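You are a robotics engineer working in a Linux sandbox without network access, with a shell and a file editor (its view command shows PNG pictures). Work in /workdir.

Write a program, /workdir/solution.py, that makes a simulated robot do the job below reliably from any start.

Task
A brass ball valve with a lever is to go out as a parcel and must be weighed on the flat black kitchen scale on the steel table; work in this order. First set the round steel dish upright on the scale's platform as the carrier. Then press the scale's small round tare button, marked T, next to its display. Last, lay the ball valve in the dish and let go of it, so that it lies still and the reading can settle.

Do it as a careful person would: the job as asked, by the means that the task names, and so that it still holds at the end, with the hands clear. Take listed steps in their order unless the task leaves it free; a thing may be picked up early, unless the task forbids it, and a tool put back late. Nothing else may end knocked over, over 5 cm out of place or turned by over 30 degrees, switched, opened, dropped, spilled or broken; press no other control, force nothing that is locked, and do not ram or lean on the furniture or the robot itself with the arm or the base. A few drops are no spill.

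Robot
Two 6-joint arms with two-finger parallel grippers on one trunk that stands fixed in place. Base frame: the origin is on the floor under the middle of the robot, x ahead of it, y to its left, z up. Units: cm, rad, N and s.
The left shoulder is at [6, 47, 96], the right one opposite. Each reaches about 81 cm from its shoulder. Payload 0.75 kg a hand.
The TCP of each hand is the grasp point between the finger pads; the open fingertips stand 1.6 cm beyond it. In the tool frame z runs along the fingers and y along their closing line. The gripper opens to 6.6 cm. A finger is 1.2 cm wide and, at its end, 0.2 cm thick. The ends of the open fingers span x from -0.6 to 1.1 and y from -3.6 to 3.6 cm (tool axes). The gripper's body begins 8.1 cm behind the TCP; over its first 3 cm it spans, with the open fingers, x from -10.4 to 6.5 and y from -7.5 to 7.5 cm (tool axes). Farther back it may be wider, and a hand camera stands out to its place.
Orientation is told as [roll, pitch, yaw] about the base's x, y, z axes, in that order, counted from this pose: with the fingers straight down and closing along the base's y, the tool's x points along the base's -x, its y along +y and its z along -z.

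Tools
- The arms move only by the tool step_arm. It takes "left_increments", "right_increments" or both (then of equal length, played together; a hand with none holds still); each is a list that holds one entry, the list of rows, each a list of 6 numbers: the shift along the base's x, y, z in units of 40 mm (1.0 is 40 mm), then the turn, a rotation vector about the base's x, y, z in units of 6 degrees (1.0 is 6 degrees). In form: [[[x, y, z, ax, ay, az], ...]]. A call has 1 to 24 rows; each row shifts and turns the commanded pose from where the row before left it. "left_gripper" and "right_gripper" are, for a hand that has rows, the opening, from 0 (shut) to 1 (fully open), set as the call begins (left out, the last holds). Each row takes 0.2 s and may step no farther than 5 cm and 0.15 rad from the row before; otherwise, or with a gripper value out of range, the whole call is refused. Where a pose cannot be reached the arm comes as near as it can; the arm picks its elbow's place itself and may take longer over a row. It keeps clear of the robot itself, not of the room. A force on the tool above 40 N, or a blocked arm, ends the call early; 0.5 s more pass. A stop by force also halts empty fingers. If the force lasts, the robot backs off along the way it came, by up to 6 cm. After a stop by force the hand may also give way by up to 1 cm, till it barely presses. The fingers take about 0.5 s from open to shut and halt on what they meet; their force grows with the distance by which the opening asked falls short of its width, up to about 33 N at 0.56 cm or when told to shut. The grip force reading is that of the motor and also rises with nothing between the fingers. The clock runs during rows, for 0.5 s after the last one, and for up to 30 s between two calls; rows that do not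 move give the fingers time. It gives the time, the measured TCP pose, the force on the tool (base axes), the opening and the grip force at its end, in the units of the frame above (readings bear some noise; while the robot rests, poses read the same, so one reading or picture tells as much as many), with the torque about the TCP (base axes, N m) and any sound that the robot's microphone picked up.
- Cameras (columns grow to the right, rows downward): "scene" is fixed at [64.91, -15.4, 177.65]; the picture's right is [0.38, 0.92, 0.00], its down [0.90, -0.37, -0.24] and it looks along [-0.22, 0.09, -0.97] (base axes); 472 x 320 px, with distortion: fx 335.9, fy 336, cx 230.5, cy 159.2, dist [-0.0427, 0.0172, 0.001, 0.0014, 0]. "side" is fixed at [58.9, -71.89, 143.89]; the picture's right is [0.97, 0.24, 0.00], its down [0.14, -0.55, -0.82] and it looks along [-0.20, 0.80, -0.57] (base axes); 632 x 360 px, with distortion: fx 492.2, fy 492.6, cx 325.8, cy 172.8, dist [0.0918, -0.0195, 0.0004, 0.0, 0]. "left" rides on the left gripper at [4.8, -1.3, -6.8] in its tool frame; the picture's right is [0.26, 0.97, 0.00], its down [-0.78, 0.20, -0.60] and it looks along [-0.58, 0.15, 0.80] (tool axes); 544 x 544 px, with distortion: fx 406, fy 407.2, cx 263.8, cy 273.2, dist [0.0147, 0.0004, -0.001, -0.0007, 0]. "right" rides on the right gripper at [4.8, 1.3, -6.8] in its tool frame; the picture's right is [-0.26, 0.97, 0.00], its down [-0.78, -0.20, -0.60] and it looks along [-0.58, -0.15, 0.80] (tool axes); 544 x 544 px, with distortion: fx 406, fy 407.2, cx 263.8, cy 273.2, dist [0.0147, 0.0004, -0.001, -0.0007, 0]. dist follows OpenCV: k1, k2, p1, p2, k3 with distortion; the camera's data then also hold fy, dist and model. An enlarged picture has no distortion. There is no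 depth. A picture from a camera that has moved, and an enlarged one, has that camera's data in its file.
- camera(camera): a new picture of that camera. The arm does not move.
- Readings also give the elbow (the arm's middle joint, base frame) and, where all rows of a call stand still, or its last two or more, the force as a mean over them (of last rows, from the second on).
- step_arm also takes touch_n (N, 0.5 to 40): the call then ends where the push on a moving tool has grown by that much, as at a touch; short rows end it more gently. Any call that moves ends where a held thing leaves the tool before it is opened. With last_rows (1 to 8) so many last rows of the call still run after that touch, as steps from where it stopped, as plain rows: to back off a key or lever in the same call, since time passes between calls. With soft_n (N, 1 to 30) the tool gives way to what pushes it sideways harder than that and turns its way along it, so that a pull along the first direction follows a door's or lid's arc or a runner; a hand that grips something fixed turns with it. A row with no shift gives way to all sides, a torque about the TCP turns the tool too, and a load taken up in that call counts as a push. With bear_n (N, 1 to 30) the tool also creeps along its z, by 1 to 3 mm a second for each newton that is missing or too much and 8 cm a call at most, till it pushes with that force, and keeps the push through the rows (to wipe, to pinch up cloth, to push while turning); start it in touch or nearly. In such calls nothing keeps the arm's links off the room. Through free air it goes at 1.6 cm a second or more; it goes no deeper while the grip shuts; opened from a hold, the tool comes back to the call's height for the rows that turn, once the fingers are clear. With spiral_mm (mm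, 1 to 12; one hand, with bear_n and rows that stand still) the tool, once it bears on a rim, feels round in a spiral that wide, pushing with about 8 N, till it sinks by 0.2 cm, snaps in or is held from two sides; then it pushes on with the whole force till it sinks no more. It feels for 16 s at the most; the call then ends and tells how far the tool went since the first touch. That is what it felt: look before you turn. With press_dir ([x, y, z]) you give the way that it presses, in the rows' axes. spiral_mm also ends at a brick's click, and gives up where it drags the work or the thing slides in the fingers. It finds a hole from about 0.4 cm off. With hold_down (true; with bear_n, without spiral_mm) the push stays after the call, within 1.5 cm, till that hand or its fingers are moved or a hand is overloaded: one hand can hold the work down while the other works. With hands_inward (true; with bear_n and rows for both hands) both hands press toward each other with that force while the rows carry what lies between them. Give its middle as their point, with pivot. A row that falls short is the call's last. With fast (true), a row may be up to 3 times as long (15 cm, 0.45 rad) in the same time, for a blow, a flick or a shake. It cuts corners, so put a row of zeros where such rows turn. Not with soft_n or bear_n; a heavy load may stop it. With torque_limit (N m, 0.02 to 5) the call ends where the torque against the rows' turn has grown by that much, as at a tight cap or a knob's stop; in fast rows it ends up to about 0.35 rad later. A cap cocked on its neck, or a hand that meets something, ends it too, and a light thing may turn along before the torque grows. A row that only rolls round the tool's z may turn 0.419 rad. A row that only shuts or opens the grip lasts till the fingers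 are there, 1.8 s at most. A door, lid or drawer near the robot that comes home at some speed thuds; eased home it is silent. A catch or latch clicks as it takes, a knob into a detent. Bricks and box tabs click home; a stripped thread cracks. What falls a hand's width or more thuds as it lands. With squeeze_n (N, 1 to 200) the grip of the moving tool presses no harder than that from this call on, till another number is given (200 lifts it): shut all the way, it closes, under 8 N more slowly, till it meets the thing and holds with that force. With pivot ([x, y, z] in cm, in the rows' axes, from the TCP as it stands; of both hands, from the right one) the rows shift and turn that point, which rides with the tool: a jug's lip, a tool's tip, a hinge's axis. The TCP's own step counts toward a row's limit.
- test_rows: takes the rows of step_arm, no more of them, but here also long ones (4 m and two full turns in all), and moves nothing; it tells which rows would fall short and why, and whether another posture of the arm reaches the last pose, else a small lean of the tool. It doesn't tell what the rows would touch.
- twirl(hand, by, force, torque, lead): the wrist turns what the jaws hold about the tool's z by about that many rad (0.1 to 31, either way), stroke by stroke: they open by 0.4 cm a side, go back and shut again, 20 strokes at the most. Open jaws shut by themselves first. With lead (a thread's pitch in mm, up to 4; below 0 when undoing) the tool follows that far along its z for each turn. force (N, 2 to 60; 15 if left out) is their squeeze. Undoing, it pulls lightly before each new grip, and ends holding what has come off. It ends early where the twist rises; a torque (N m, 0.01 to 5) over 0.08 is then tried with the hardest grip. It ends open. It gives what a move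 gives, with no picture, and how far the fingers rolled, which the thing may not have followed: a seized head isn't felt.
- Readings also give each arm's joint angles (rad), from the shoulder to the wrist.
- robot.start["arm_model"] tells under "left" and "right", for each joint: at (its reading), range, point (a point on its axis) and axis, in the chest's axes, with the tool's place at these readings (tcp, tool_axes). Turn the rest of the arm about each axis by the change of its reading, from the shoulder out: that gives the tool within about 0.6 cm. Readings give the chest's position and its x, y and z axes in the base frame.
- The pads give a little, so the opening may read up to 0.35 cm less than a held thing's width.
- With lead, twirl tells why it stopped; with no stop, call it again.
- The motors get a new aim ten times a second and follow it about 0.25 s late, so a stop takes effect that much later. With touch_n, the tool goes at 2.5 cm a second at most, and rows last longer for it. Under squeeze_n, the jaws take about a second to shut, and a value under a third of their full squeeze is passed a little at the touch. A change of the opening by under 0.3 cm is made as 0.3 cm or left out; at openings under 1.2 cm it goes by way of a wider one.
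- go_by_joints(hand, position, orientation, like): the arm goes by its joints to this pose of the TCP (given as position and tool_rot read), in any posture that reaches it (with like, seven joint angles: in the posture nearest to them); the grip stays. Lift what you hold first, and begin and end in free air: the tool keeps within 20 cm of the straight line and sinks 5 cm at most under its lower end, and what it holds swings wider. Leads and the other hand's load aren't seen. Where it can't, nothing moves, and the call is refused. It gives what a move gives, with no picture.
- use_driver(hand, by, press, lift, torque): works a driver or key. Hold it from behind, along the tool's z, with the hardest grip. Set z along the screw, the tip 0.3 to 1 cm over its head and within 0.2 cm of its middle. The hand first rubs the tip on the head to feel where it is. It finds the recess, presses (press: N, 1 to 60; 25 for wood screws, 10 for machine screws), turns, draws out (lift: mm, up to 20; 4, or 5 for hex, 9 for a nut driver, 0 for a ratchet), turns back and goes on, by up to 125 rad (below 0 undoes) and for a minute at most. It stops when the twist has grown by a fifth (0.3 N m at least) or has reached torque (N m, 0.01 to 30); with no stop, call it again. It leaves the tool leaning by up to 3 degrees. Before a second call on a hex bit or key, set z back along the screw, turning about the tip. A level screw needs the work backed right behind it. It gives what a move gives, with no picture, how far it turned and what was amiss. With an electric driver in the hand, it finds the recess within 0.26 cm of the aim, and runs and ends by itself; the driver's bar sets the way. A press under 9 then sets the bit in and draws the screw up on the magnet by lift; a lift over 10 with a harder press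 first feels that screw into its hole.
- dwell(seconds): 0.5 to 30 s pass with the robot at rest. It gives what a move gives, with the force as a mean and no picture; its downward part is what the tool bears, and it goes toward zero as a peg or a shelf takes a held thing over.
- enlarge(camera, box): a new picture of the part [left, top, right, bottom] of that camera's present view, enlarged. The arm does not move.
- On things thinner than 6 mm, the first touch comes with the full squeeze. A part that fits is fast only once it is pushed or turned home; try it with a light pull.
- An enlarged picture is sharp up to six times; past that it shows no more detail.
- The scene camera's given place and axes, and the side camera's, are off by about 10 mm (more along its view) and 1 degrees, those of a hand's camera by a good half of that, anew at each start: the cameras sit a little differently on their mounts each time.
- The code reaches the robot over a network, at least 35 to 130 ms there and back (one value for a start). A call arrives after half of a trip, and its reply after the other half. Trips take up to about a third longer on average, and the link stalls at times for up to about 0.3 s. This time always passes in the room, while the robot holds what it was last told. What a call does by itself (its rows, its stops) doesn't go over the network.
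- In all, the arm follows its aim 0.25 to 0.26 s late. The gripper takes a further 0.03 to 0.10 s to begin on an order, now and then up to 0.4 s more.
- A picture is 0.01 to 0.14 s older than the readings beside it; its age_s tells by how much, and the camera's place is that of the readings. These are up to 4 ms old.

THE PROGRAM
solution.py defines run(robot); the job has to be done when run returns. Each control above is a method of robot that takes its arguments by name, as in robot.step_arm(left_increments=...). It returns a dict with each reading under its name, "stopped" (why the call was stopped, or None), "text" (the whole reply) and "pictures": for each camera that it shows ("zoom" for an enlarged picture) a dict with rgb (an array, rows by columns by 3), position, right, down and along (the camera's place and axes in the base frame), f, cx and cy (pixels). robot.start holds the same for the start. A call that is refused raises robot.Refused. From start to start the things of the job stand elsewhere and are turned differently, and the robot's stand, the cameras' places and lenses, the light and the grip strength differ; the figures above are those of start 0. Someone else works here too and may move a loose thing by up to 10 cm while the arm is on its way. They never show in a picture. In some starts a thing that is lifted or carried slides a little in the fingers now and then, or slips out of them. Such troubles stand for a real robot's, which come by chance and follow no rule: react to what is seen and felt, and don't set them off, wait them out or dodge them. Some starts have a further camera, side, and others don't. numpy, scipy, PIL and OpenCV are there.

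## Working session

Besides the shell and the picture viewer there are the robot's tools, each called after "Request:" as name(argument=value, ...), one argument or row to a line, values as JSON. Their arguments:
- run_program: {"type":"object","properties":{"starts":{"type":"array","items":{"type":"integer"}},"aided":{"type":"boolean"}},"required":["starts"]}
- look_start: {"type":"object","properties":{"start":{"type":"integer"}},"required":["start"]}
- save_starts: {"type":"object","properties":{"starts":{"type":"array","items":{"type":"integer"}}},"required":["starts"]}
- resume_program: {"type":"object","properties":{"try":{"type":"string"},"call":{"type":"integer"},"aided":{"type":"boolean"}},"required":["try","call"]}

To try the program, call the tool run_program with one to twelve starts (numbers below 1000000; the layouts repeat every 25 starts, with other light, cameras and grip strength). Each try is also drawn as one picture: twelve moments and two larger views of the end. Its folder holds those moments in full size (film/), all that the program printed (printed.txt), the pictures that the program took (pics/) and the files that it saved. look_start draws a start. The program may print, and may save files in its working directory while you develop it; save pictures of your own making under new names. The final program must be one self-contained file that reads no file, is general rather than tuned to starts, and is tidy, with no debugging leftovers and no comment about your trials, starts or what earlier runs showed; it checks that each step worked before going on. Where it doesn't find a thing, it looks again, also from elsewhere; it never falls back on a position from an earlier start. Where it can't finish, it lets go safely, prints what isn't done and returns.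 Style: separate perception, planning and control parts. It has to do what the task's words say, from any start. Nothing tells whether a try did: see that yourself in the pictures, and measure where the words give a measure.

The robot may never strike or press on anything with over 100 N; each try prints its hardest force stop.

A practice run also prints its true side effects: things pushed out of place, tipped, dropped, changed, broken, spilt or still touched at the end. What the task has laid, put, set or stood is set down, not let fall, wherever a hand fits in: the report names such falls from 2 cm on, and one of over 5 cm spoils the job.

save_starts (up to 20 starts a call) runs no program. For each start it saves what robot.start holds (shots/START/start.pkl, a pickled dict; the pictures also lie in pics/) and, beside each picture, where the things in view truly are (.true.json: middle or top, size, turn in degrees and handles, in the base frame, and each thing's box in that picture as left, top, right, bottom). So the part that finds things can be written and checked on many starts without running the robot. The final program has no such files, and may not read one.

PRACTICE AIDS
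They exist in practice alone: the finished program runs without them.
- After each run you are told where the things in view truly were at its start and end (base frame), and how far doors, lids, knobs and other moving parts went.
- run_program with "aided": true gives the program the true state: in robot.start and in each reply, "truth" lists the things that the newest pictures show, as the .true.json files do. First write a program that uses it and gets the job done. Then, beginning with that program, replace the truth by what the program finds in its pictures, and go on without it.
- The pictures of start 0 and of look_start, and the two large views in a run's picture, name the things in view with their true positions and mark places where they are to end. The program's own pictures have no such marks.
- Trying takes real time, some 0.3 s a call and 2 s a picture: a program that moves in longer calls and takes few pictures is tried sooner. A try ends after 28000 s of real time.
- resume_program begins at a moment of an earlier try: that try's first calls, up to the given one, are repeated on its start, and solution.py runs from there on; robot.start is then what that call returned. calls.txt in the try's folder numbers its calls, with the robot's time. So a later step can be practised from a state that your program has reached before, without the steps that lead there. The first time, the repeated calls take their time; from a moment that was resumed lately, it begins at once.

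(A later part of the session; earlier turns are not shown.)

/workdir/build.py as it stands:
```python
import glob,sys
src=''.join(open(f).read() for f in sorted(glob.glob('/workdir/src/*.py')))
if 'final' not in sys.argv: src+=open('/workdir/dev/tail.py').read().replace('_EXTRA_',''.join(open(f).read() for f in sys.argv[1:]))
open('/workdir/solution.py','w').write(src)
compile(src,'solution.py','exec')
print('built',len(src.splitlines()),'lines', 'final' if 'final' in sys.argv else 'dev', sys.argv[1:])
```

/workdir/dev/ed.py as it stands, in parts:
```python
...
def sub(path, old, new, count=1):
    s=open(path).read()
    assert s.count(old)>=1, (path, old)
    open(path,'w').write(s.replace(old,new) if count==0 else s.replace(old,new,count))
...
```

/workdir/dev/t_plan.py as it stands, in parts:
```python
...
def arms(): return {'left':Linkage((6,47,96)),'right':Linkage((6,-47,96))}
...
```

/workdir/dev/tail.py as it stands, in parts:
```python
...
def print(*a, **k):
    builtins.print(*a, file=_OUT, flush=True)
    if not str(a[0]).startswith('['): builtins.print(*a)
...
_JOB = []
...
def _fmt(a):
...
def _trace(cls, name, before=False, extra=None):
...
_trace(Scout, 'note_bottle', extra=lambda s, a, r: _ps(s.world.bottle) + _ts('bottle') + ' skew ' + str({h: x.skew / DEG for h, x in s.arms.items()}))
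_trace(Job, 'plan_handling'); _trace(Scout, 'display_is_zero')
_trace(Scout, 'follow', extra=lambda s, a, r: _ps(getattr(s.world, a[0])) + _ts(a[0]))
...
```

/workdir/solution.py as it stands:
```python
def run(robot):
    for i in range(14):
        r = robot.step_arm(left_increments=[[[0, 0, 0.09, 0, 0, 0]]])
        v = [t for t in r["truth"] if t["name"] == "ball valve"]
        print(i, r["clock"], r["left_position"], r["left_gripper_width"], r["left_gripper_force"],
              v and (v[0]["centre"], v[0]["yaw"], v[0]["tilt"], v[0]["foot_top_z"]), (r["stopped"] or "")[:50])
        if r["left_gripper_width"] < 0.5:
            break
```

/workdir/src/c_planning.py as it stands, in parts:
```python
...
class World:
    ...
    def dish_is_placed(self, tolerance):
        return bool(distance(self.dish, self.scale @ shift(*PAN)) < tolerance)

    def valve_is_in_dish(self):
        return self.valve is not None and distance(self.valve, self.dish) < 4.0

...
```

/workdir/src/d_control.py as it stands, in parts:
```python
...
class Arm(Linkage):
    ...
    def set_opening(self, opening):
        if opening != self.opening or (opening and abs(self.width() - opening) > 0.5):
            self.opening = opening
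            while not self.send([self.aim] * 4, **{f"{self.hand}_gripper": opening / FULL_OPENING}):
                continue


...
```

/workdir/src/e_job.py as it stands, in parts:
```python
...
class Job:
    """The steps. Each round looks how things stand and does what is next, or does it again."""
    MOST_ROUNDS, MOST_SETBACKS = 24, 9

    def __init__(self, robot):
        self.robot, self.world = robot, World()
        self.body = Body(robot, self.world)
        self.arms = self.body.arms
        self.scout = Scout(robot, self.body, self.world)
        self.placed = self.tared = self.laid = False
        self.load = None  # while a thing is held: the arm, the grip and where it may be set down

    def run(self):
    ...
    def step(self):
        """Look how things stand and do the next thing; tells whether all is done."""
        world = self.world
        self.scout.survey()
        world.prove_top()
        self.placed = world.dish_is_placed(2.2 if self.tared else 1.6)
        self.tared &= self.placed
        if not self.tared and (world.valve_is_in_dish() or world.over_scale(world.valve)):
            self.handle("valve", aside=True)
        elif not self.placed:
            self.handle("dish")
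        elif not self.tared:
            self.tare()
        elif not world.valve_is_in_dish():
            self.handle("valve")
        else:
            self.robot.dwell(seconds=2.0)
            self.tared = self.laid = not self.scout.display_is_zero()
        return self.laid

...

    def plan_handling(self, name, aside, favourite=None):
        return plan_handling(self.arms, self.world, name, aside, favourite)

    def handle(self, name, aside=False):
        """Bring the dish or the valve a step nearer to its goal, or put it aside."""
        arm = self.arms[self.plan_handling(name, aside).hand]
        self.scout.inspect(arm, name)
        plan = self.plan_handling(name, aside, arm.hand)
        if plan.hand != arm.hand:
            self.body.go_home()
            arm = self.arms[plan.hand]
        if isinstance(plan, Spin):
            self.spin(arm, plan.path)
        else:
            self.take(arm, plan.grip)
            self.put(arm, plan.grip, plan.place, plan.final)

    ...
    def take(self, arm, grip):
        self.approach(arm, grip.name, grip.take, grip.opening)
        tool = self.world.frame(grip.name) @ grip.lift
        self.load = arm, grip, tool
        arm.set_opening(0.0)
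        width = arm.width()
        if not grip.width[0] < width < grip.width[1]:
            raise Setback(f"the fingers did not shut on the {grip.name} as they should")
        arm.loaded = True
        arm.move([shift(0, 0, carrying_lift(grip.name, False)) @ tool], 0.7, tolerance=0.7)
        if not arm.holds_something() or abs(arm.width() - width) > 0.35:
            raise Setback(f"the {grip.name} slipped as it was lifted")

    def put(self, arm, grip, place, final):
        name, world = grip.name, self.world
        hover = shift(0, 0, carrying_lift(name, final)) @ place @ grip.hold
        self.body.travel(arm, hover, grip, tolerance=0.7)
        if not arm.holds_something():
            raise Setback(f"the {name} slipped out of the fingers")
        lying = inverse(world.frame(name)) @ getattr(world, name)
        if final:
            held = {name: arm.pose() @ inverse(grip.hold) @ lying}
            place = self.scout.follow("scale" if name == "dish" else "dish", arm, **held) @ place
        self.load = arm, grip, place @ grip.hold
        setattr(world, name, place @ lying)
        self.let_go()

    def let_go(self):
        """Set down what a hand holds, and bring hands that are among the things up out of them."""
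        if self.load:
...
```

```bash
cd /workdir && sed -n 291,570p src/b_perception.py; cat dev/ed.py; cat dev/t_plan.py
```

```text
        self.zoom = self.PIXELS_PER_CM / view.pixels_per_cm(place)
        self.corner = view.pixels(place) - self.SIZE / 2 / self.zoom
        warp = np.c_[self.zoom * np.eye(2), -self.zoom * self.corner]
        trust = view.clear * (1 - 0.7 * ramp(view.rgb.min(2), 200, 235) * (tones < 0.5))
        self.tones, self.trust = (
            cv2.pyrDown(cv2.warpAffine(image.astype(np.float32), warp, (self.SIZE, self.SIZE)))
            for image in (tones, trust))

    def render(self, relative):
        image = np.zeros((self.SIZE, self.SIZE), np.float32)
        parts = [(apply(relative, points), tone) for points, tone in VALVE_PARTS]
        for points, tone in sorted(parts, key=lambda part: -np.linalg.norm(part[0].mean(0))):
            pixels = ((self.view.pinhole(points) - self.corner) * self.zoom).clip(-2000, 2000)
            hull = cv2.convexHull((16 * pixels).astype(np.int32))
            cv2.fillConvexPoly(image, hull, tone, cv2.LINE_8, 4)
        return cv2.pyrDown(image)

    def likeness(self, pose, change, least):
        """How well the valve covers the patch; less, where under the share least of it shows."""
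        drawn = self.render(self.view.relative(pose, change))
        near = cv2.GaussianBlur(drawn, (0, 0), 9) > 0.01
        weight = self.trust * np.where(near, 1.0, 0.3)
        shown = (drawn * (self.trust > 0.1)).sum() / (drawn.sum() + 1e-6)
        overlap = 2 * (weight * drawn * self.tones).sum()
        total = (weight * (drawn ** 2 + self.tones ** 2)).sum() + 1e-6
        return min(1, shown / least) * overlap / total

    def slide(self, pose):
        """The pose moved over the table to where it best covers the patch, and its merit."""
        drawn = cv2.pyrDown(self.render(self.view.relative(pose, np.zeros(8))))[12:-12, 12:-12]
        tones, trust = (cv2.pyrDown(image) for image in (self.tones * self.trust, self.trust))
        merit = (2 * cv2.matchTemplate(tones, drawn, cv2.TM_CCORR)
                 - cv2.matchTemplate(trust, drawn ** 2, cv2.TM_CCORR))
        _, best, _, where = cv2.minMaxLoc(merit)
        pixel = self.view.pixels(origin(pose)) + (np.array(where) - 12) * 4 / self.zoom
        return best, shift(*(self.view.on_level(pixel, pose[2, 3]) - origin(pose))) @ pose

    def refine(self, pose, spread, least=0.5):
        reach = self.view.focal[0] / self.view.pixels_per_cm(origin(pose))
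        change = np.zeros(8)
        for blur in (3.0, 3.0, 2.0, 2.0, 1.4, 1.4, 1.0, 1.0, 1.0):
            def misses(changes):
                return np.array([cv2.GaussianBlur(self.trust * (self.render(relative) - self.tones),
                                                  (0, 0), blur).ravel()
                                 for relative in self.view.relative(pose, changes)]) * blur / 4

            steps = 0.07 * blur * np.array([*[1 / reach] * 3, 1, 1, 1, 0.3, 0.4])
            change = solve(misses, change, spread, steps)
        return Sighting(displaced(pose, change), change[:3], self.likeness(pose, change, least))


def fit_valve(view, tones, place, spread):
    """The best fit of the valve near a place, standing on its foot or lying on a side."""
    patch = ValvePatch(view, tones, place)
    fits = []
    for roll, count, doubt in ((0.0, 3, 0.0), (105 * DEG, 1, 0.03), (-105 * DEG, 1, 0.03)):
        poses = shift(*place) @ turn("z", np.arange(0, 360, 15) * DEG) @ turn("x", roll)
        seeds = sorted(map(patch.slide, poses), key=lambda seed: -seed[0])[:count]
        free = spread + spreads(yaw=30 * DEG, roll=20 * DEG if roll else 0.0)
        for _, pose in seeds:
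            fit = patch.refine(pose, free)
            fits.append(replace(fit, score=fit.score - doubt))
    return max(fits, key=lambda fit: fit.score)


def brass_places(view, tones, height):
    """Places on a level where brass shows, each fit for the valve's middle; likeliest first."""
    count, _, stats, centres = cv2.connectedComponentsWithStats(
        ((tones > 0.6) & (view.clear > 0)).astype(np.uint8))
    places = view.on_level(centres[1:], height + 0.8)
    areas = np.array([stats[i + 1, cv2.CC_STAT_AREA] / view.pixels_per_cm(places[i]) ** 2
                      for i in range(count - 1)])
    groups = []
    free = (areas > 0.3) & (areas < 60) & (abs(places[:, 0] - 58) < 40) & (abs(places[:, 1]) < 65)
    while free.any() and len(groups) < 5:
        largest = np.flatnonzero(free)[areas[free].argmax()]
        apart = np.linalg.norm(centres[1:] - centres[1 + largest], axis=1)
        group = free & (apart < 8 * view.pixels_per_cm(places[largest]))
        middle = np.average(centres[1:][group], 0, np.sqrt(areas[group]))
        groups.append(view.on_level(middle, height + 0.8) - (0, 0, 0.8))
        free &= ~group
    return groups


def find_valve(view, height, spread):
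    """The valve anywhere in the view, with its bore near this height, or None."""
    tones = brass_tones(view)
    fits = [fit_valve(view, tones, place, spread + spreads(level=3.0))
            for place in brass_places(view, tones, height)]
    return max((fit for fit in fits if fit.score > 0.7), key=lambda fit: fit.score, default=None)


def find_dish(view, guess, spread):
    """The dish within twice the spread of a guess, or None."""
    outline = dish_outline(apply(inverse(guess), origin(view.pose)))
    rough = outline.fit(view, guess, spread, samples=int(8000 + 150 * spread[3] ** 2))
    outline = dish_outline(apply(inverse(rough.pose), origin(view.pose)))
    start = np.r_[rough.camera_turn, origin(rough.pose) - origin(guess), 0, 0]
    change, score = outline.refine(view, guess, start, spread, 3.0)
    return Sighting(displaced(guess, change), change[:3], score) if score > 0.55 else None


def find_scale(view, guess, spread):
    """The scale within twice the spread of a guess, or None."""
    if spread[6] > 10 * DEG:
        rough = scale_outline().fit(view, guess, spread, int(20000 + 500 * spread[3] ** 2), 1.3)
        near = np.minimum(spread, spreads(np.inf, 1.0, np.inf, 3 * DEG))
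        fits = [find_scale(view, rough.pose @ turn("z", angle), near) for angle in (0, np.pi)]
        return max(filter(None, fits), key=lambda fit: fit.score, default=None)
    fit = scale_outline(apply(inverse(guess), origin(view.pose))).fit(view, guess, spread)
    window = Outline(*[(c, -1) for c in rounded_box(np.array(DISPLAY), DISPLAY_HALF, 0.0, 0.25)])
    found = window.edges(view, view.relative(fit.pose, np.r_[fit.camera_turn, np.zeros(5)]), 2.0)[3]
    return fit if fit.score > 0.55 and found.mean() > 0.5 else None


def redness(view):
    yellow, red = view.tints()
    return ramp(red - np.maximum(yellow, 0), 0.35, 0.7)


def bottle_likeness(view, red, poses):
    """For each pose, how well the bottle's flanks and foot part what is red from what isn't."""
    eye = apply(inverse(poses), origin(view.pose))
    borders = [(side, z, 0.97) for side in (-90, 90) for z in (0.8, 2.0, 3.2, 12.5, 14.0)]
    borders += [(side, 0.1, 0.9) for side in (-50, -25, 0, 25, 50)]
    side, z, width = np.array(borders).T
    angle = np.arctan2(eye[:, 1], eye[:, 0])[:, None] + side * DEG
    outward = np.stack([np.cos(angle), np.sin(angle), 0 * angle], -1)
    half = np.r_[BOTTLE_HALF, 0]
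    edge = outward * half ** 2 * (width / np.linalg.norm(outward * half, axis=-1))[..., None]
    edge[..., 2] = z
    contrast, seen = 0.0, True
    for step, sign in ((-0.7, 0.5), (-0.3, 0.5), (0.3, -0.5), (0.8, -0.5)):
        pixels = view.pixels(apply(poses, edge + step * outward))
        contrast = contrast + sign * view.lookup(red, pixels)
        seen = seen & (view.lookup(view.clear, pixels) > 0)
    return (contrast * seen).sum(1) / np.maximum(seen.sum(1), 11)


def find_bottle(views, table):
    """The pose of the red bottle that suits all the views best, or None."""
    reds = [redness(view) for view in views]
    x, y = grid(np.arange(30, 95, 0.4), np.arange(-65, 55, 0.4))
    feet = np.stack([x, y, np.full(len(x), table)], -1)
    near = [view.lookup(cv2.dilate(red, np.ones((9, 9))), view.pixels(feet + (0, 0, 1))) > 0.5
            for view, red in zip(views, reds)]
    feet = feet[np.any(near, 0)]
    if not len(feet):
        return None
    index, yaw = grid(np.arange(len(feet)), np.arange(0, 180, 20) * DEG)
    poses = shift(*feet[index].T) @ turn("z", yaw)
    scores = np.array([bottle_likeness(view, red, poses) for view, red in zip(views, reds)])
    best = scores.sum(0).argmax()
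    return poses[best] if scores[:, best].max() > 0.4 else None


def read_display(view, scale):
    """Whether the display shows "0 g": True or False, or None where it can't be read."""
    down, right = grid(np.arange(1.05, -1.05, -0.025), np.arange(2.85, -2.85, -0.025))
    points = apply(scale, DISPLAY + np.stack([down, right, 0 * down], -1))
    if not view.shows(points).all():
        return None
    pixels = view.pixels(points).astype(np.float32).reshape(len(np.unique(down)), -1, 2)
    grey = cv2.remap(view.rgb.mean(2), pixels[..., 0], pixels[..., 1], cv2.INTER_LINEAR)
    grey = cv2.GaussianBlur(grey, (0, 0), 1.2)
    depth = cv2.morphologyEx(grey, cv2.MORPH_BLACKHAT, np.ones((19, 19)))
    ink = (depth > max(0.5 * np.percentile(depth, 98), 8)).astype(np.uint8)
    _, labels, stats, _ = cv2.connectedComponentsWithStats(ink)
    glyphs = sorted((left, i) for i, (left, _, _, _, area) in enumerate(stats) if i and area > 90)
    if len(glyphs) < 2:
        return None
    first = labels == glyphs[0][1]
    loops, links = cv2.findContours(first.astype(np.uint8), cv2.RETR_CCOMP, cv2.CHAIN_APPROX_NONE)
    holes = [cv2.boundingRect(loop)[3] for loop, link in zip(loops, links[0]) if link[3] >= 0]
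    return len(glyphs) == 2 and max(holes, default=0) > 0.55 * first.any(1).sum()


def past(view, name, pose):
    """The view without what the dish or the valve hides."""
    if name == "dish":
        return view.covered(apply(pose, thing_balls("dish")[0] * (1.08, 1.08, 1.05)))
    return view.covered(apply(pose, 1.15 * np.concatenate([points for points, _ in VALVE_PARTS])))


def follow(name, view, last):
    """A thing's pose close to its last one, in a view from close by, or None if it isn't there.

    Where too little of it would show to tell, its last pose stands.
    """
    if name == "valve":
        free = spreads(0.3 * DEG, 0.8, 0.4, 10 * DEG, 0.0 if is_upright(last) else 10 * DEG)
        fit = ValvePatch(view, brass_tones(view), origin(last)).refine(last, free, least=0.15)
        return fit.pose if fit.score > 0.76 and distance(fit.pose, last) < 1.8 else None
    eye = apply(inverse(last), origin(view.pose))
    outline = dish_outline(eye) if name == "dish" else scale_outline(eye)
    if view.shows(apply(last, outline.points)).mean() < 0.15:
        return last
    free = spreads(0.3 * DEG, 0.7, 0.25, 1 * DEG * (name == "scale"))
    fit = outline.fit(view, last, free, 6000, 0.3, least=0.2)
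    return fit.pose if fit.score > 0.5 else None


def sight(world, name, view, spread):
    """A thing near its last place or else anywhere in a view, or None."""
    last = getattr(world, name)
    if name == "scale":
        if world.dish is not None:
            view = past(view, "dish", world.dish)
        fit = last is not None and find_scale(view, last, spread + spreads(level=1.2, yaw=1 * DEG))
        return fit or find_scale(view, shift(55, 0, world.table + SCALE_HEIGHT),
                                 spreads(spread[0], 19.0, 0.8, 90 * DEG))
    guess = shift(52, 0, 0) if last is None else last.copy()
    for _ in range(2):
        guess[2, 3] = world.resting_height(name, guess)
        if name == "valve":
            fit = find_valve(view, guess[2, 3], spread)
        else:
            fit = last is not None and find_dish(view, guess, spread + spreads(level=1.2))
            fit = fit or find_dish(view, guess, spread + spreads(level=21.0))
        if not fit or abs(world.resting_height(name, fit.pose) - guess[2, 3]) < 0.5:
            break
        guess = last = fit.pose.copy()
    return fit


class Eyes:
    """Takes pictures and keeps what has been learnt of the cameras' true places."""

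    def __init__(self, robot):
        self.robot = robot
        self.fixed = {name: np.eye(4) for name in ("scene", "side") if name in robot.start["pictures"]}
        self.latest = {}
        self.mounts = {}

    def corrected(self, camera, picture):
        view = View(picture)
        view.pose = self.fixed[camera] @ view.pose
        view.pivot = origin(view.pose)
        return view

    def from_room(self, camera):
        self.latest[camera] = self.corrected(camera, self.robot.camera(camera=camera)["pictures"][camera])
        return self.latest[camera]

    def close_up(self, camera, point, radius):
        """An enlarged view of a fixed camera round a point, or None if it doesn't show it."""
        whole = self.latest[camera]
        if not whole.shows(point):
            return None
        size = np.array(whole.size)
        half = size * min(radius * whole.pixels_per_cm(point) / size[1], 0.5)
        centre = whole.pixels(point).clip(half, size - half)
        box = [int(value) for value in (*(centre - half), *(centre + half))]
        return self.corrected(camera, self.robot.enlarge(camera=camera, box=box)["pictures"]["zoom"])

    def register(self, camera, scale):
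        """Correct a fixed camera's place, so that it sees the scale where a hand has seen it."""
        view = self.from_room(camera)
        fit = find_scale(view, scale, spreads(camera=0.7 * DEG, level=1.4, height=1.2))
        if fit:
            pose = shift(*(origin(scale) - origin(fit.pose))) @ twisted(view.pose, fit.camera_turn)
            self.fixed[camera] = pose @ inverse(view.pose) @ self.fixed[camera]
            view.pose, view.pivot = pose, origin(pose)

    def from_hand(self, arm):
        """A hand's view; the first one also finds how the camera sits, by the fingers in it."""
        view = View(self.robot.camera(camera=arm.hand)["pictures"][arm.hand])
        if arm.hand not in self.mounts:
            fit = finger_outline(arm.width()).fit(view, arm.measured(), spreads(0.4 * DEG, 0.6, 0.6), 6000, 0.3)
            if fit.score < 0.7:
                raise Setback(f"the {arm.hand} camera doesn't show its fingers clearly")
            self.mounts[arm.hand] = inverse(fit.pose) @ twisted(view.pose, fit.camera_turn)
        view.pose, view.pivot = arm.pose() @ self.mounts[arm.hand], origin(arm.pose())
        for finger in finger_corners(arm.width(), (0.0, 5.5)):
            view = view.covered(apply(arm.pose(), finger.reshape(-1, 3)))
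        return view
A='/workdir/src/a_common.py'; B='/workdir/src/b_perception.py'; C='/workdir/src/c_planning.py'; D='/workdir/src/d_control.py'; E='/workdir/src/e_job.py'
def sub(path, old, new, count=1):
    s=open(path).read()
    assert s.count(old)>=1, (path, old)
    open(path,'w').write(s.replace(old,new) if count==0 else s.replace(old,new,count))
def between(path, first, last, new):
    s=open(path).read(); i=s.index(first); j=len(s) if last is None else s.index(last,i+1)
    open(path,'w').write(s[:i]+new+s[j:])
exec(open('/workdir/dev/lib.py').read())
def true_world(T):
    w=World()
    s=T['kitchen scale']['centre']; w.scale=shift(s[0],s[1],86.8)
    d=T['steel parts dish']['centre']; w.dish=shift(d[0],d[1],85)
    v=T['ball valve']; w.valve=shift(v['centre'][0],v['centre'][1],86.75)@turn('z',v['yaw']*DEG)
    w.bottle=shift(s[0]+20,s[1]-44,85)@turn('z',np.pi/2)
    corners = np.concatenate([
            apply(w.scale, np.concatenate(rounded_box(np.zeros(3), SCALE_HALF, 2.0, 4.0))),
            apply(w.dish, circle((0, 0, 0), DISH_RIM, 24)),
            apply(level_frame(w.valve), circle((0, 0, 0), VALVE_HALF, 12))])
    w.proven_top = corners[:,:2].min(0),corners[:,:2].max(0)
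    return w
def arms(): return {'left':Linkage((6,47,96)),'right':Linkage((6,-47,96))}
def ps(T): return '%s yaw %.0f'%(origin(T),heading(T)/DEG)
def tf(t):
    if isinstance(t,Spin): return 'SPIN %s from %s to %s lean %.0f cost %.1f'%(t.hand,origin(t.path[1]@inverse(FINGERTIP)),origin(t.path[-1]@inverse(FINGERTIP)),np.arccos(-t.path[0][2,2])/DEG,t.cost)
    g=t.grip; print(end='doubt %.1f '%g.doubt)
    return '%s at %s lean %.0f askew %.0f open %.1f -> %s final %s cost %.1f'%(t.hand,origin(g.take),np.arccos(-g.take[2,2])/DEG,rotation_between(g.hold,g.take)[2]/DEG,g.opening,ps(t.place),t.final,t.cost)
def spun(w,t):
    cs,ms=valve_pushes(); tips=origin(t.path[1:]@inverse(FINGERTIP))
    k=np.linalg.norm(origin(ms@cs[:,None]@shift(-.3,0,0))-tips,axis=-1).sum(1).argmin()
    print('      contact',origin(cs[k]),'arc %.0f'%(heading(ms[k,-1])/DEG),'drift',(level_frame(w.valve)@ms[k,-1]-level_frame(w.valve))[:2,3])
    return level_frame(w.valve)@ms[k,-1]@inverse(level_frame(w.valve))@w.valve
def simulate(w,A,say=print,names=('dish','valve')):
    for name in names:
        for k in range(6):
            t0=time.time()
            try: t=plan_handling(A,w,name)
            except Setback as e: say('   FAIL',e); return False
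            say('  ',name,tf(t),'%.1fs'%(time.time()-t0))
            if isinstance(t,Spin): w.valve=spun(w,t); continue
            setattr(w,name,t.place@inverse(level_frame(getattr(w,name)))@getattr(w,name))
            if t.final: break
        else: say('   LOOP'); return False
    return True
if __name__=='__main__':
  for s in map(int,sys.argv[1:]):
    d,T=load(s); w=true_world(T); A=arms()
    print('==',s,'scale',ps(w.scale),'dish',ps(w.dish),'valve',ps(w.valve))
    simulate(w,A)
```

```bash
cd /workdir && cp -r src src_run012 && python - <<'E'
exec(open('dev/ed.py').read())
sub(E,'MOST_ROUNDS, MOST_SETBACKS = 24, 9','MOST_ROUNDS, MOST_SETBACKS = 36, 16')
sub(E,'''        self.load = None  # while a thing is held: the arm, the grip and where it may be set down
''','''        self.lowered = set()  # the things that were set down at their goal, not let fall there
        self.load = None  # while a thing is held: the arm, the grip and where it may be set down
''')
sub(E,'''        self.placed = world.dish_is_placed(2.2 if self.tared else 1.6)
''','''        self.placed = "dish" in self.lowered and world.dish_is_placed(2.2 if self.tared else 1.6)
''')
sub(E,'''        elif not world.valve_is_in_dish():
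''','''        elif not ("valve" in self.lowered and world.valve_is_in_dish()):
''')
sub(E,'''    def plan_handling(self, name, aside, favourite=None):
        return plan_handling(self.arms, self.world, name, aside, favourite)

''','')
sub(E,'self.arms[self.plan_handling(name, aside).hand]','self.arms[plan_handling(self.arms, self.world, name, aside).hand]')
sub(E,'self.plan_handling(name, aside, arm.hand)','plan_handling(self.arms, self.world, name, aside, arm.hand)')
sub(E,'''        self.load = arm, grip, tool
        arm.set_opening(0.0)
''','''        self.load = arm, grip, tool
        self.lowered.discard(grip.name)
        arm.set_opening(0.0)
''')
sub(E,'''        setattr(world, name, place @ lying)
        self.let_go()
''','''        setattr(world, name, place @ lying)
        self.let_go()
        if final:
            self.lowered.add(name)
''')
s=open('dev/tail.py').read()
s=s.replace("_trace(Job, 'plan_handling'); _trace","""_ph = plan_handling
def plan_handling(arms, world, name, *a):
    t = time.process_time(); spy = _JOB[0].robot
    try: r = _ph(arms, world, name, *a)
    except Setback:
        print('[%d %.0fs]   plan_handling(%s) RAISED' % (spy.n, spy.state['clock'], name)); raise
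    print('[%d %.0fs]   plan_handling(%s %s) -> %s (%.1fs)' % (spy.n, spy.state['clock'], name, a, _fmt(r), time.process_time() - t))
    return r
_trace""")
open('dev/tail.py','w').write(s)
E
python build.py; awk 'length>100 {print FILENAME": "FNR": "length}' src/*.py | wc -l
```

```text
built 1742 lines dev []
29
```

Request:
run_program(
  starts=[0,7,23,101,113,120,121,122,123,124,107,125],
  aided=true,
)

```text
start 0: the program ran to its end; ended at 255 s after 140 calls; force stops 0; side effects: none; picture: runs/014_start0/film.png
truly, at the start (base frame, cm): steel parts dish middle [39.5, -23.2, 87.1], turned -26.0 degrees; kitchen scale pan top [53.8, 11.2, 86.8], turned -90.0 degrees; kitchen scale tare button middle [43.4, 5.7, 86.9], slid to -0.0 (shut 0.0, open 0.2); ball valve middle [70.8, -18.0, 87.2], turned -175.0 degrees; kitchen scale middle [52.0, 11.2, 85.9], turned -90.0 degrees; stirring rod middle [50.0, -36.5, 85.3], turned 4.0 degrees; safety goggles middle [44.0, -48.0, 88.7], turned -70.0 degrees
truly, at the end (base frame, cm): steel parts dish middle [54.2, 11.3, 88.9], turned -20.0 degrees; kitchen scale pan top [53.8, 11.2, 86.8], turned -90.0 degrees; kitchen scale tare button middle [43.4, 5.7, 86.9], slid to -0.0 (shut 0.0, open 0.2); ball valve middle [54.4, 11.2, 90.4], turned -39.0 degrees; safety goggles middle [44.0, -48.0, 88.7], turned -70.0 degrees; stirring rod middle [50.0, -36.5, 85.3], turned 4.0 degrees; ball valve lever middle [55.5, 10.3, 93.0], turned to 0.0 degrees (shut 90.0, open 0.0); kitchen scale middle [52.0, 11.2, 85.9], turned -90.0 degrees; lab beaker middle [59.8, -50.0, 89.7], turned 0.0 degrees
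truly, parts that move: kitchen scale tare button slides from 0 (shut) to 2 (open) mm: -0 at the start, -0 to 0.9 on the way, -0 at the end; ball valve lever turns from 90 (shut) to 0 (open) degrees: 0 at the start, 0 to 0 on the way, 0 at the end
   !! heard 76 click
Done: the valve lies in the dish on the tared scale.
calls 140 clock 255.0 stops 0

start 7: the program ran to its end; ended at 285 s after 148 calls; force stops 0; side effects: none; picture: runs/014_start7/film.png
truly, at the start (base frame, cm): steel parts dish middle [43.7, -15.1, 87.1], turned -55.0 degrees; kitchen scale pan top [53.8, 8.9, 86.8], turned -90.0 degrees; kitchen scale tare button middle [43.4, 3.4, 86.9], slid to -0.0 (shut 0.0, open 0.2); ball valve middle [67.8, -7.7, 87.2], turned 125.0 degrees; kitchen scale middle [52.0, 8.9, 85.9], turned -90.0 degrees; ball valve lever middle [66.9, -6.5, 89.8], turned to 0.0 degrees (shut 90.0, open 0.0)
truly, at the end (base frame, cm): steel parts dish middle [53.9, 8.9, 88.9], turned -42.0 degrees; kitchen scale pan top [53.8, 8.9, 86.8], turned -90.0 degrees; kitchen scale tare button middle [43.4, 3.4, 86.9], slid to -0.0 (shut 0.0, open 0.2); ball valve middle [54.0, 8.8, 90.4], turned -61.0 degrees; ball valve lever middle [54.7, 7.5, 93.0], turned to 0.0 degrees (shut 90.0, open 0.0); stirring rod middle [50.0, -56.5, 85.3], turned 4.0 degrees; kitchen scale middle [52.0, 8.9, 85.9], turned -90.0 degrees; safety goggles middle [44.0, -68.0, 88.7], turned -70.0 degrees
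truly, parts that move: kitchen scale tare button slides from 0 (shut) to 2 (open) mm: -0 at the start, -0 to 2 on the way, -0 at the end; ball valve lever turns from 90 (shut) to 0 (open) degrees: 0 at the start, 0 to 0 on the way, 0 at the end
Setback: the dish has been moved
   !! heard 60 click
Done: the valve lies in the dish on the tared scale.
calls 148 clock 285.3 stops 0

start 23: the program ran to its end; ended at 280 s after 148 calls; force stops 0; side effects: none; picture: runs/014_start23/film.png
truly, at the start (base frame, cm): steel parts dish middle [44.4, -14.6, 87.1], turned 34.0 degrees; kitchen scale pan top [59.2, 18.0, 86.8], turned -90.0 degrees; kitchen scale tare button middle [48.8, 12.5, 86.9], slid to -0.0 (shut 0.0, open 0.2); ball valve middle [65.4, 3.3, 87.2], turned -120.0 degrees; kitchen scale middle [57.4, 18.0, 85.9], turned -90.0 degrees; stirring rod middle [50.0, -36.5, 85.3], turned 4.0 degrees; ball valve lever middle [64.6, 2.0, 89.8], turned to 0.0 degrees (shut 90.0, open 0.0)
truly, at the end (base frame, cm): steel parts dish middle [59.8, 18.1, 88.9], turned 43.0 degrees; kitchen scale pan top [59.2, 18.0, 86.8], turned -90.0 degrees; kitchen scale tare button middle [48.8, 12.5, 86.9], slid to -0.0 (shut 0.0, open 0.2); ball valve middle [60.1, 17.9, 90.4], turned -39.0 degrees; safety goggles middle [44.0, -48.0, 88.7], turned -70.0 degrees; stirring rod middle [50.0, -36.5, 85.3], turned 4.0 degrees; ball valve lever middle [61.2, 17.0, 93.0], turned to 0.3 degrees (shut 90.0, open 0.0); kitchen scale middle [57.4, 18.0, 85.9], turned -90.0 degrees; lab beaker middle [59.8, -50.0, 89.7], turned 0.0 degrees
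truly, parts that move: kitchen scale tare button slides from 0 (shut) to 2 (open) mm: -0 at the start, -0 to 2 on the way, -0 at the end; ball valve lever turns from 90 (shut) to 0 (open) degrees: 0 at the start, 0 to 0.3 on the way, 0.3 at the end
   !! heard 72 click
Setback: the valve slipped as it was lifted
Done: the valve lies in the dish on the tared scale.
calls 148 clock 279.4 stops 0

start 101: the program ran to its end; ended at 380 s after 219 calls; force stops 0; side effects: none; picture: runs/014_start101/film.png
truly, at the start (base frame, cm): steel parts dish middle [40.8, -11.1, 87.1], turned 55.0 degrees; kitchen scale pan top [53.8, 13.4, 86.8], turned -90.0 degrees; kitchen scale tare button middle [43.4, 7.9, 86.9], slid to -0.0 (shut 0.0, open 0.2); ball valve middle [65.5, -14.4, 87.2], turned 15.0 degrees; stirring rod middle [50.0, -46.5, 85.3], turned 4.0 degrees; ball valve lever middle [66.9, -14.0, 89.8], turned to 0.0 degrees (shut 90.0, open 0.0); kitchen scale middle [52.0, 13.4, 85.9], turned -90.0 degrees; washing-up liquid middle [72.0, -30.6, 96.2], turned -90.0 degrees; safety goggles middle [44.0, -58.0, 88.7], turned -70.0 degrees
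truly, at the end (base frame, cm): steel parts dish middle [54.3, 13.7, 88.9], turned 68.0 degrees; kitchen scale pan top [53.8, 13.4, 86.8], turned -90.0 degrees; kitchen scale tare button middle [43.4, 7.9, 86.9], slid to -0.0 (shut 0.0, open 0.2); ball valve middle [54.3, 13.8, 90.4], turned -60.0 degrees; stirring rod middle [50.0, -46.5, 85.3], turned 4.0 degrees; safety goggles middle [44.0, -58.0, 88.7], turned -70.0 degrees; ball valve lever middle [55.0, 12.5, 93.0], turned to 0.0 degrees (shut 90.0, open 0.0); kitchen scale middle [52.0, 13.4, 85.9], turned -90.0 degrees
truly, parts that move: kitchen scale tare button slides from 0 (shut) to 2 (open) mm: -0 at the start, -0 to 1.4 on the way, -0 at the end; ball valve lever turns from 90 (shut) to 0 (open) degrees: 0 at the start, 0 to 0 on the way, 0 at the end
   !! heard 51 click
   !! heard 94 click
Setback: the left arm was held up: stopped in row 14 (left hand): the held thing left the tool; the commanded pose is now the measured one
Setback: the dish has been moved
   !! heard 115 click
   !! heard 181 click
Done: the valve lies in the dish on the tared scale.
calls 219 clock 379.5 stops 1

start 113: the program ran to its end; ended at 234 s after 129 calls; force stops 0; side effects: none; picture: runs/014_start113/film.png
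truly, at the start (base frame, cm): steel parts dish middle [48.1, -18.5, 87.1], turned 87.0 degrees; kitchen scale pan top [59.9, 8.0, 86.8], turned -90.0 degrees; kitchen scale tare button middle [49.5, 2.5, 86.9], slid to -0.0 (shut 0.0, open 0.2); ball valve middle [75.3, -17.5, 87.2], turned 83.0 degrees; kitchen scale middle [58.1, 8.0, 85.9], turned -90.0 degrees; stirring rod middle [50.0, -46.5, 85.3], turned 4.0 degrees
truly, at the end (base frame, cm): steel parts dish middle [59.9, 7.7, 88.9], turned 80.0 degrees; kitchen scale pan top [59.9, 8.0, 86.8], turned -90.0 degrees; kitchen scale tare button middle [49.5, 2.5, 86.9], slid to -0.0 (shut 0.0, open 0.2); ball valve middle [59.4, 7.1, 90.4], turned 50.0 degrees; stirring rod middle [50.0, -46.5, 85.3], turned 4.0 degrees; safety goggles middle [44.0, -58.0, 88.7], turned -70.0 degrees; ball valve lever middle [60.3, 8.3, 93.0], turned to 0.0 degrees (shut 90.0, open 0.0)
truly, parts that move: kitchen scale tare button slides from 0 (shut) to 2 (open) mm: -0 at the start, -0 to 2 on the way, -0 at the end; ball valve lever turns from 90 (shut) to 0 (open) degrees: 0 at the start, 0 to 0 on the way, 0 at the end
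   !! heard 77 click
Done: the valve lies in the dish on the tared scale.
calls 129 clock 233.4 stops 0

start 120: the program ran to its end; ended at 153 s after 89 calls; force stops 0; side effects: none; picture: runs/014_start120/film.png
truly, at the start (base frame, cm): steel parts dish middle [49.2, -5.0, 87.1], turned -159.0 degrees; kitchen scale pan top [53.8, 27.4, 86.8], turned -90.0 degrees; kitchen scale tare button middle [43.4, 21.9, 86.9], slid to -0.0 (shut 0.0, open 0.2); ball valve middle [64.0, 8.9, 87.2], turned 2.0 degrees; kitchen scale middle [52.0, 27.4, 85.9], turned -90.0 degrees; stirring rod middle [50.0, -36.5, 85.3], turned 4.0 degrees; ball valve lever middle [65.5, 8.9, 89.8], turned to 0.0 degrees (shut 90.0, open 0.0); washing-up liquid middle [72.0, -16.6, 96.2], turned -90.0 degrees; safety goggles middle [44.0, -48.0, 88.7], turned -70.0 degrees
truly, at the end (base frame, cm): steel parts dish middle [53.2, 27.2, 88.9], turned -163.0 degrees; kitchen scale pan top [53.8, 27.4, 86.8], turned -90.0 degrees; kitchen scale tare button middle [43.4, 21.9, 86.9], slid to -0.0 (shut 0.0, open 0.2); ball valve middle [54.4, 27.4, 90.4], turned 18.0 degrees; safety goggles middle [44.0, -48.0, 88.7], turned -70.0 degrees; ball valve lever middle [55.8, 27.9, 93.0], turned to 0.0 degrees (shut 90.0, open 0.0); stirring rod middle [50.0, -36.5, 85.3], turned 4.0 degrees; kitchen scale middle [52.0, 27.4, 85.9], turned -90.0 degrees; lab beaker middle [59.8, -50.0, 89.7], turned 0.0 degrees
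truly, parts that move: kitchen scale tare button slides from 0 (shut) to 2 (open) mm: -0 at the start, -0 to 1.1 on the way, -0 at the end; ball valve lever turns from 90 (shut) to 0 (open) degrees: 0 at the start, 0 to 0 on the way, 0 at the end
   !! heard 51 click
Done: the valve lies in the dish on the tared scale.
calls 89 clock 152.7 stops 0

start 121: the program ran to its end; ended at 239 s after 141 calls; force stops 0; side effects: none; picture: runs/014_start121/film.png
truly, at the start (base frame, cm): steel parts dish middle [40.6, -18.4, 87.1], turned 99.0 degrees; kitchen scale pan top [53.8, 7.4, 86.8], turned -90.0 degrees; kitchen scale tare button middle [43.4, 1.9, 86.9], slid to -0.0 (shut 0.0, open 0.2); ball valve middle [66.2, -8.5, 87.2], turned -12.0 degrees; kitchen scale middle [52.0, 7.4, 85.9], turned -90.0 degrees; stirring rod middle [50.0, -41.5, 85.3], turned 4.0 degrees; ball valve lever middle [67.7, -8.8, 89.8], turned to 0.0 degrees (shut 90.0, open 0.0); safety goggles middle [44.0, -53.0, 88.7], turned -70.0 degrees
truly, at the end (base frame, cm): steel parts dish middle [54.1, 7.4, 88.9], turned 108.0 degrees; kitchen scale pan top [53.8, 7.4, 86.8], turned -90.0 degrees; kitchen scale tare button middle [43.4, 1.9, 86.9], slid to -0.0 (shut 0.0, open 0.2); ball valve middle [54.3, 7.4, 90.4], turned -30.0 degrees; safety goggles middle [44.0, -53.0, 88.7], turned -70.0 degrees; stirring rod middle [50.0, -41.5, 85.3], turned 4.0 degrees; ball valve lever middle [55.6, 6.6, 93.0], turned to 0.0 degrees (shut 90.0, open 0.0); kitchen scale middle [52.0, 7.4, 85.9], turned -90.0 degrees; lab beaker middle [59.8, -55.0, 89.7], turned 0.0 degrees
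truly, parts that move: kitchen scale tare button slides from 0 (shut) to 2 (open) mm: -0 at the start, -0 to 2 on the way, -0 at the end; ball valve lever turns from 90 (shut) to 0 (open) degrees: 0 at the start, 0 to 0 on the way, 0 at the end
   !! heard 78 click
Done: the valve lies in the dish on the tared scale.
calls 141 clock 239.0 stops 0

start 122: the program ran to its end; ended at 281 s after 152 calls; force stops 0; side effects: none; picture: runs/014_start122/film.png
truly, at the start (base frame, cm): steel parts dish middle [39.7, -17.1, 87.1], turned -120.0 degrees; kitchen scale pan top [61.6, 8.0, 86.8], turned -90.0 degrees; kitchen scale tare button middle [51.2, 2.5, 86.9], slid to -0.0 (shut 0.0, open 0.2); ball valve middle [68.3, -10.3, 87.2], turned 0.0 degrees; kitchen scale middle [59.8, 8.0, 85.9], turned -90.0 degrees; stirring rod middle [50.0, -46.5, 85.3], turned 4.0 degrees; ball valve lever middle [69.8, -10.3, 89.8], turned to 0.0 degrees (shut 90.0, open 0.0)
truly, at the end (base frame, cm): steel parts dish middle [61.9, 8.1, 88.9], turned -101.0 degrees; kitchen scale pan top [61.6, 8.0, 86.8], turned -90.0 degrees; kitchen scale tare button middle [51.2, 2.5, 86.9], slid to -0.0 (shut 0.0, open 0.2); ball valve middle [62.9, 7.5, 90.4], turned -32.0 degrees; stirring rod middle [50.0, -46.5, 85.3], turned 4.0 degrees; safety goggles middle [44.0, -58.0, 88.7], turned -70.0 degrees
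truly, parts that move: kitchen scale tare button slides from 0 (shut) to 2 (open) mm: -0 at the start, -0 to 2 on the way, -0 at the end; ball valve lever turns from 90 (shut) to 0 (open) degrees: 0 at the start, 0 to 0 on the way, 0 at the end
Setback: the dish has been moved
   !! heard 88 click
Done: the valve lies in the dish on the tared scale.
calls 152 clock 281.1 stops 0

start 123: the program ran to its end; ended at 239 s after 134 calls; force stops 0; side effects: none; picture: runs/014_start123/film.png
truly, at the start (base frame, cm): steel parts dish middle [44.4, -14.6, 87.1], turned 34.0 degrees; kitchen scale pan top [59.2, 18.0, 86.8], turned -90.0 degrees; kitchen scale tare button middle [48.8, 12.5, 86.9], slid to -0.0 (shut 0.0, open 0.2); ball valve middle [65.4, 3.3, 87.2], turned -120.0 degrees; kitchen scale middle [57.4, 18.0, 85.9], turned -90.0 degrees; stirring rod middle [50.0, -36.5, 85.3], turned 4.0 degrees; ball valve lever middle [64.6, 2.0, 89.8], turned to 0.0 degrees (shut 90.0, open 0.0); safety goggles middle [44.0, -48.0, 88.7], turned -70.0 degrees
truly, at the end (base frame, cm): steel parts dish middle [59.8, 18.7, 88.9], turned 44.0 degrees; kitchen scale pan top [59.2, 18.0, 86.8], turned -90.0 degrees; kitchen scale tare button middle [48.8, 12.5, 86.9], slid to -0.0 (shut 0.0, open 0.2); ball valve middle [60.1, 18.4, 90.4], turned -40.0 degrees; safety goggles middle [44.0, -48.0, 88.7], turned -70.0 degrees; stirring rod middle [50.0, -36.5, 85.3], turned 4.0 degrees; ball valve lever middle [61.2, 17.5, 93.0], turned to 0.0 degrees (shut 90.0, open 0.0); kitchen scale middle [57.4, 18.0, 85.9], turned -90.0 degrees; lab beaker middle [59.8, -50.0, 89.7], turned 0.0 degrees
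truly, parts that move: kitchen scale tare button slides from 0 (shut) to 2 (open) mm: -0 at the start, -0 to 2 on the way, -0 at the end; ball valve lever turns from 90 (shut) to 0 (open) degrees: 0 at the start, 0 to 0 on the way, 0 at the end
   !! heard 75 click
Done: the valve lies in the dish on the tared scale.
calls 134 clock 239.3 stops 0

start 124: the program ran to its end; ended at 203 s after 114 calls; force stops 0; side effects: none; picture: runs/014_start124/film.png
truly, at the start (base frame, cm): steel parts dish middle [45.6, -23.8, 87.1], turned -82.0 degrees; kitchen scale pan top [53.8, 2.5, 86.8], turned -90.0 degrees; kitchen scale tare button middle [43.4, -3.0, 86.9], slid to -0.0 (shut 0.0, open 0.2); ball valve middle [71.8, -30.9, 87.2], turned -52.0 degrees; kitchen scale middle [52.0, 2.5, 85.9], turned -90.0 degrees; stirring rod middle [50.0, -56.5, 85.3], turned 4.0 degrees
truly, at the end (base frame, cm): steel parts dish middle [54.3, 2.6, 88.9], turned -35.0 degrees; kitchen scale pan top [53.8, 2.5, 86.8], turned -90.0 degrees; kitchen scale tare button middle [43.4, -3.0, 86.9], slid to -0.0 (shut 0.0, open 0.2); ball valve middle [55.5, 3.4, 90.4], turned 39.0 degrees; stirring rod middle [50.0, -56.5, 85.3], turned 4.0 degrees; ball valve lever middle [56.6, 4.4, 93.0], turned to 0.0 degrees (shut 90.0, open 0.0); safety goggles middle [44.0, -68.0, 88.7], turned -70.0 degrees
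truly, parts that move: kitchen scale tare button slides from 0 (shut) to 2 (open) mm: -0 at the start, -0 to 1.7 on the way, -0 at the end; ball valve lever turns from 90 (shut) to 0 (open) degrees: 0 at the start, 0 to 0 on the way, 0 at the end
   !! heard 55 click
Done: the valve lies in the dish on the tared scale.
calls 114 clock 203.4 stops 0

start 107: the program ran to its end; ended at 275 s after 147 calls; force stops 0; side effects: none; picture: runs/014_start107/film.png
truly, at the start (base frame, cm): steel parts dish middle [43.7, -15.1, 87.1], turned -55.0 degrees; kitchen scale pan top [53.8, 8.9, 86.8], turned -90.0 degrees; kitchen scale tare button middle [43.4, 3.4, 86.9], slid to -0.0 (shut 0.0, open 0.2); ball valve middle [67.8, -7.7, 87.2], turned 125.0 degrees; kitchen scale middle [52.0, 8.9, 85.9], turned -90.0 degrees; ball valve lever middle [66.9, -6.5, 89.8], turned to 0.0 degrees (shut 90.0, open 0.0); washing-up liquid middle [72.0, -35.1, 96.2], turned -90.0 degrees; stirring rod middle [50.0, -56.5, 85.3], turned 4.0 degrees
truly, at the end (base frame, cm): steel parts dish middle [54.2, 9.0, 88.9], turned -48.0 degrees; kitchen scale pan top [53.8, 8.9, 86.8], turned -90.0 degrees; kitchen scale tare button middle [43.4, 3.4, 86.9], slid to -0.0 (shut 0.0, open 0.2); ball valve middle [54.3, 8.8, 90.4], turned -30.0 degrees; ball valve lever middle [55.6, 8.0, 93.0], turned to 0.0 degrees (shut 90.0, open 0.0); stirring rod middle [50.0, -56.5, 85.3], turned 4.0 degrees; kitchen scale middle [52.0, 8.9, 85.9], turned -90.0 degrees; safety goggles middle [44.0, -68.0, 88.7], turned -70.0 degrees
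truly, parts that move: kitchen scale tare button slides from 0 (shut) to 2 (open) mm: -0 at the start, -0 to 1.5 on the way, -0 at the end; ball valve lever turns from 90 (shut) to 0 (open) degrees: 0 at the start, 0 to 0 on the way, 0 at the end
Setback: the dish has been moved
   !! heard 59 click
Done: the valve lies in the dish on the tared scale.
calls 147 clock 274.7 stops 0

start 125: the program ran to its end; ended at 273 s after 149 calls; force stops 0; side effects: none; picture: runs/014_start125/film.png
truly, at the start (base frame, cm): steel parts dish middle [39.5, -23.2, 87.1], turned -26.0 degrees; kitchen scale pan top [53.8, 11.2, 86.8], turned -90.0 degrees; kitchen scale tare button middle [43.4, 5.7, 86.9], slid to -0.0 (shut 0.0, open 0.2); ball valve middle [70.8, -18.0, 87.2], turned -175.0 degrees; stirring rod middle [50.0, -36.5, 85.3], turned 4.0 degrees; kitchen scale middle [52.0, 11.2, 85.9], turned -90.0 degrees; safety goggles middle [44.0, -48.0, 88.7], turned -70.0 degrees; ball valve lever middle [69.3, -18.1, 89.8], turned to 0.0 degrees (shut 90.0, open 0.0); washing-up liquid middle [72.0, -32.8, 96.2], turned -90.0 degrees; lab beaker middle [59.8, -50.0, 89.7], turned 0.0 degrees
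truly, at the end (base frame, cm): steel parts dish middle [54.1, 11.3, 88.9], turned -22.0 degrees; kitchen scale pan top [53.8, 11.2, 86.8], turned -90.0 degrees; kitchen scale tare button middle [43.4, 5.7, 86.9], slid to -0.0 (shut 0.0, open 0.2); ball valve middle [54.2, 11.2, 90.4], turned -40.0 degrees; safety goggles middle [44.0, -48.0, 88.7], turned -70.0 degrees; stirring rod middle [50.0, -36.5, 85.3], turned 4.0 degrees; ball valve lever middle [55.3, 10.3, 93.0], turned to 0.0 degrees (shut 90.0, open 0.0); kitchen scale middle [52.0, 11.2, 85.9], turned -90.0 degrees; lab beaker middle [59.8, -50.0, 89.7], turned 0.0 degrees
truly, parts that move: kitchen scale tare button slides from 0 (shut) to 2 (open) mm: -0 at the start, -0 to 1.9 on the way, -0 at the end; ball valve lever turns from 90 (shut) to 0 (open) degrees: 0 at the start, 0 to 0 on the way, 0 at the end
Setback: the dish has been moved
   !! heard 86 click
Done: the valve lies in the dish on the tared scale.
calls 149 clock 272.9 stops 0
```

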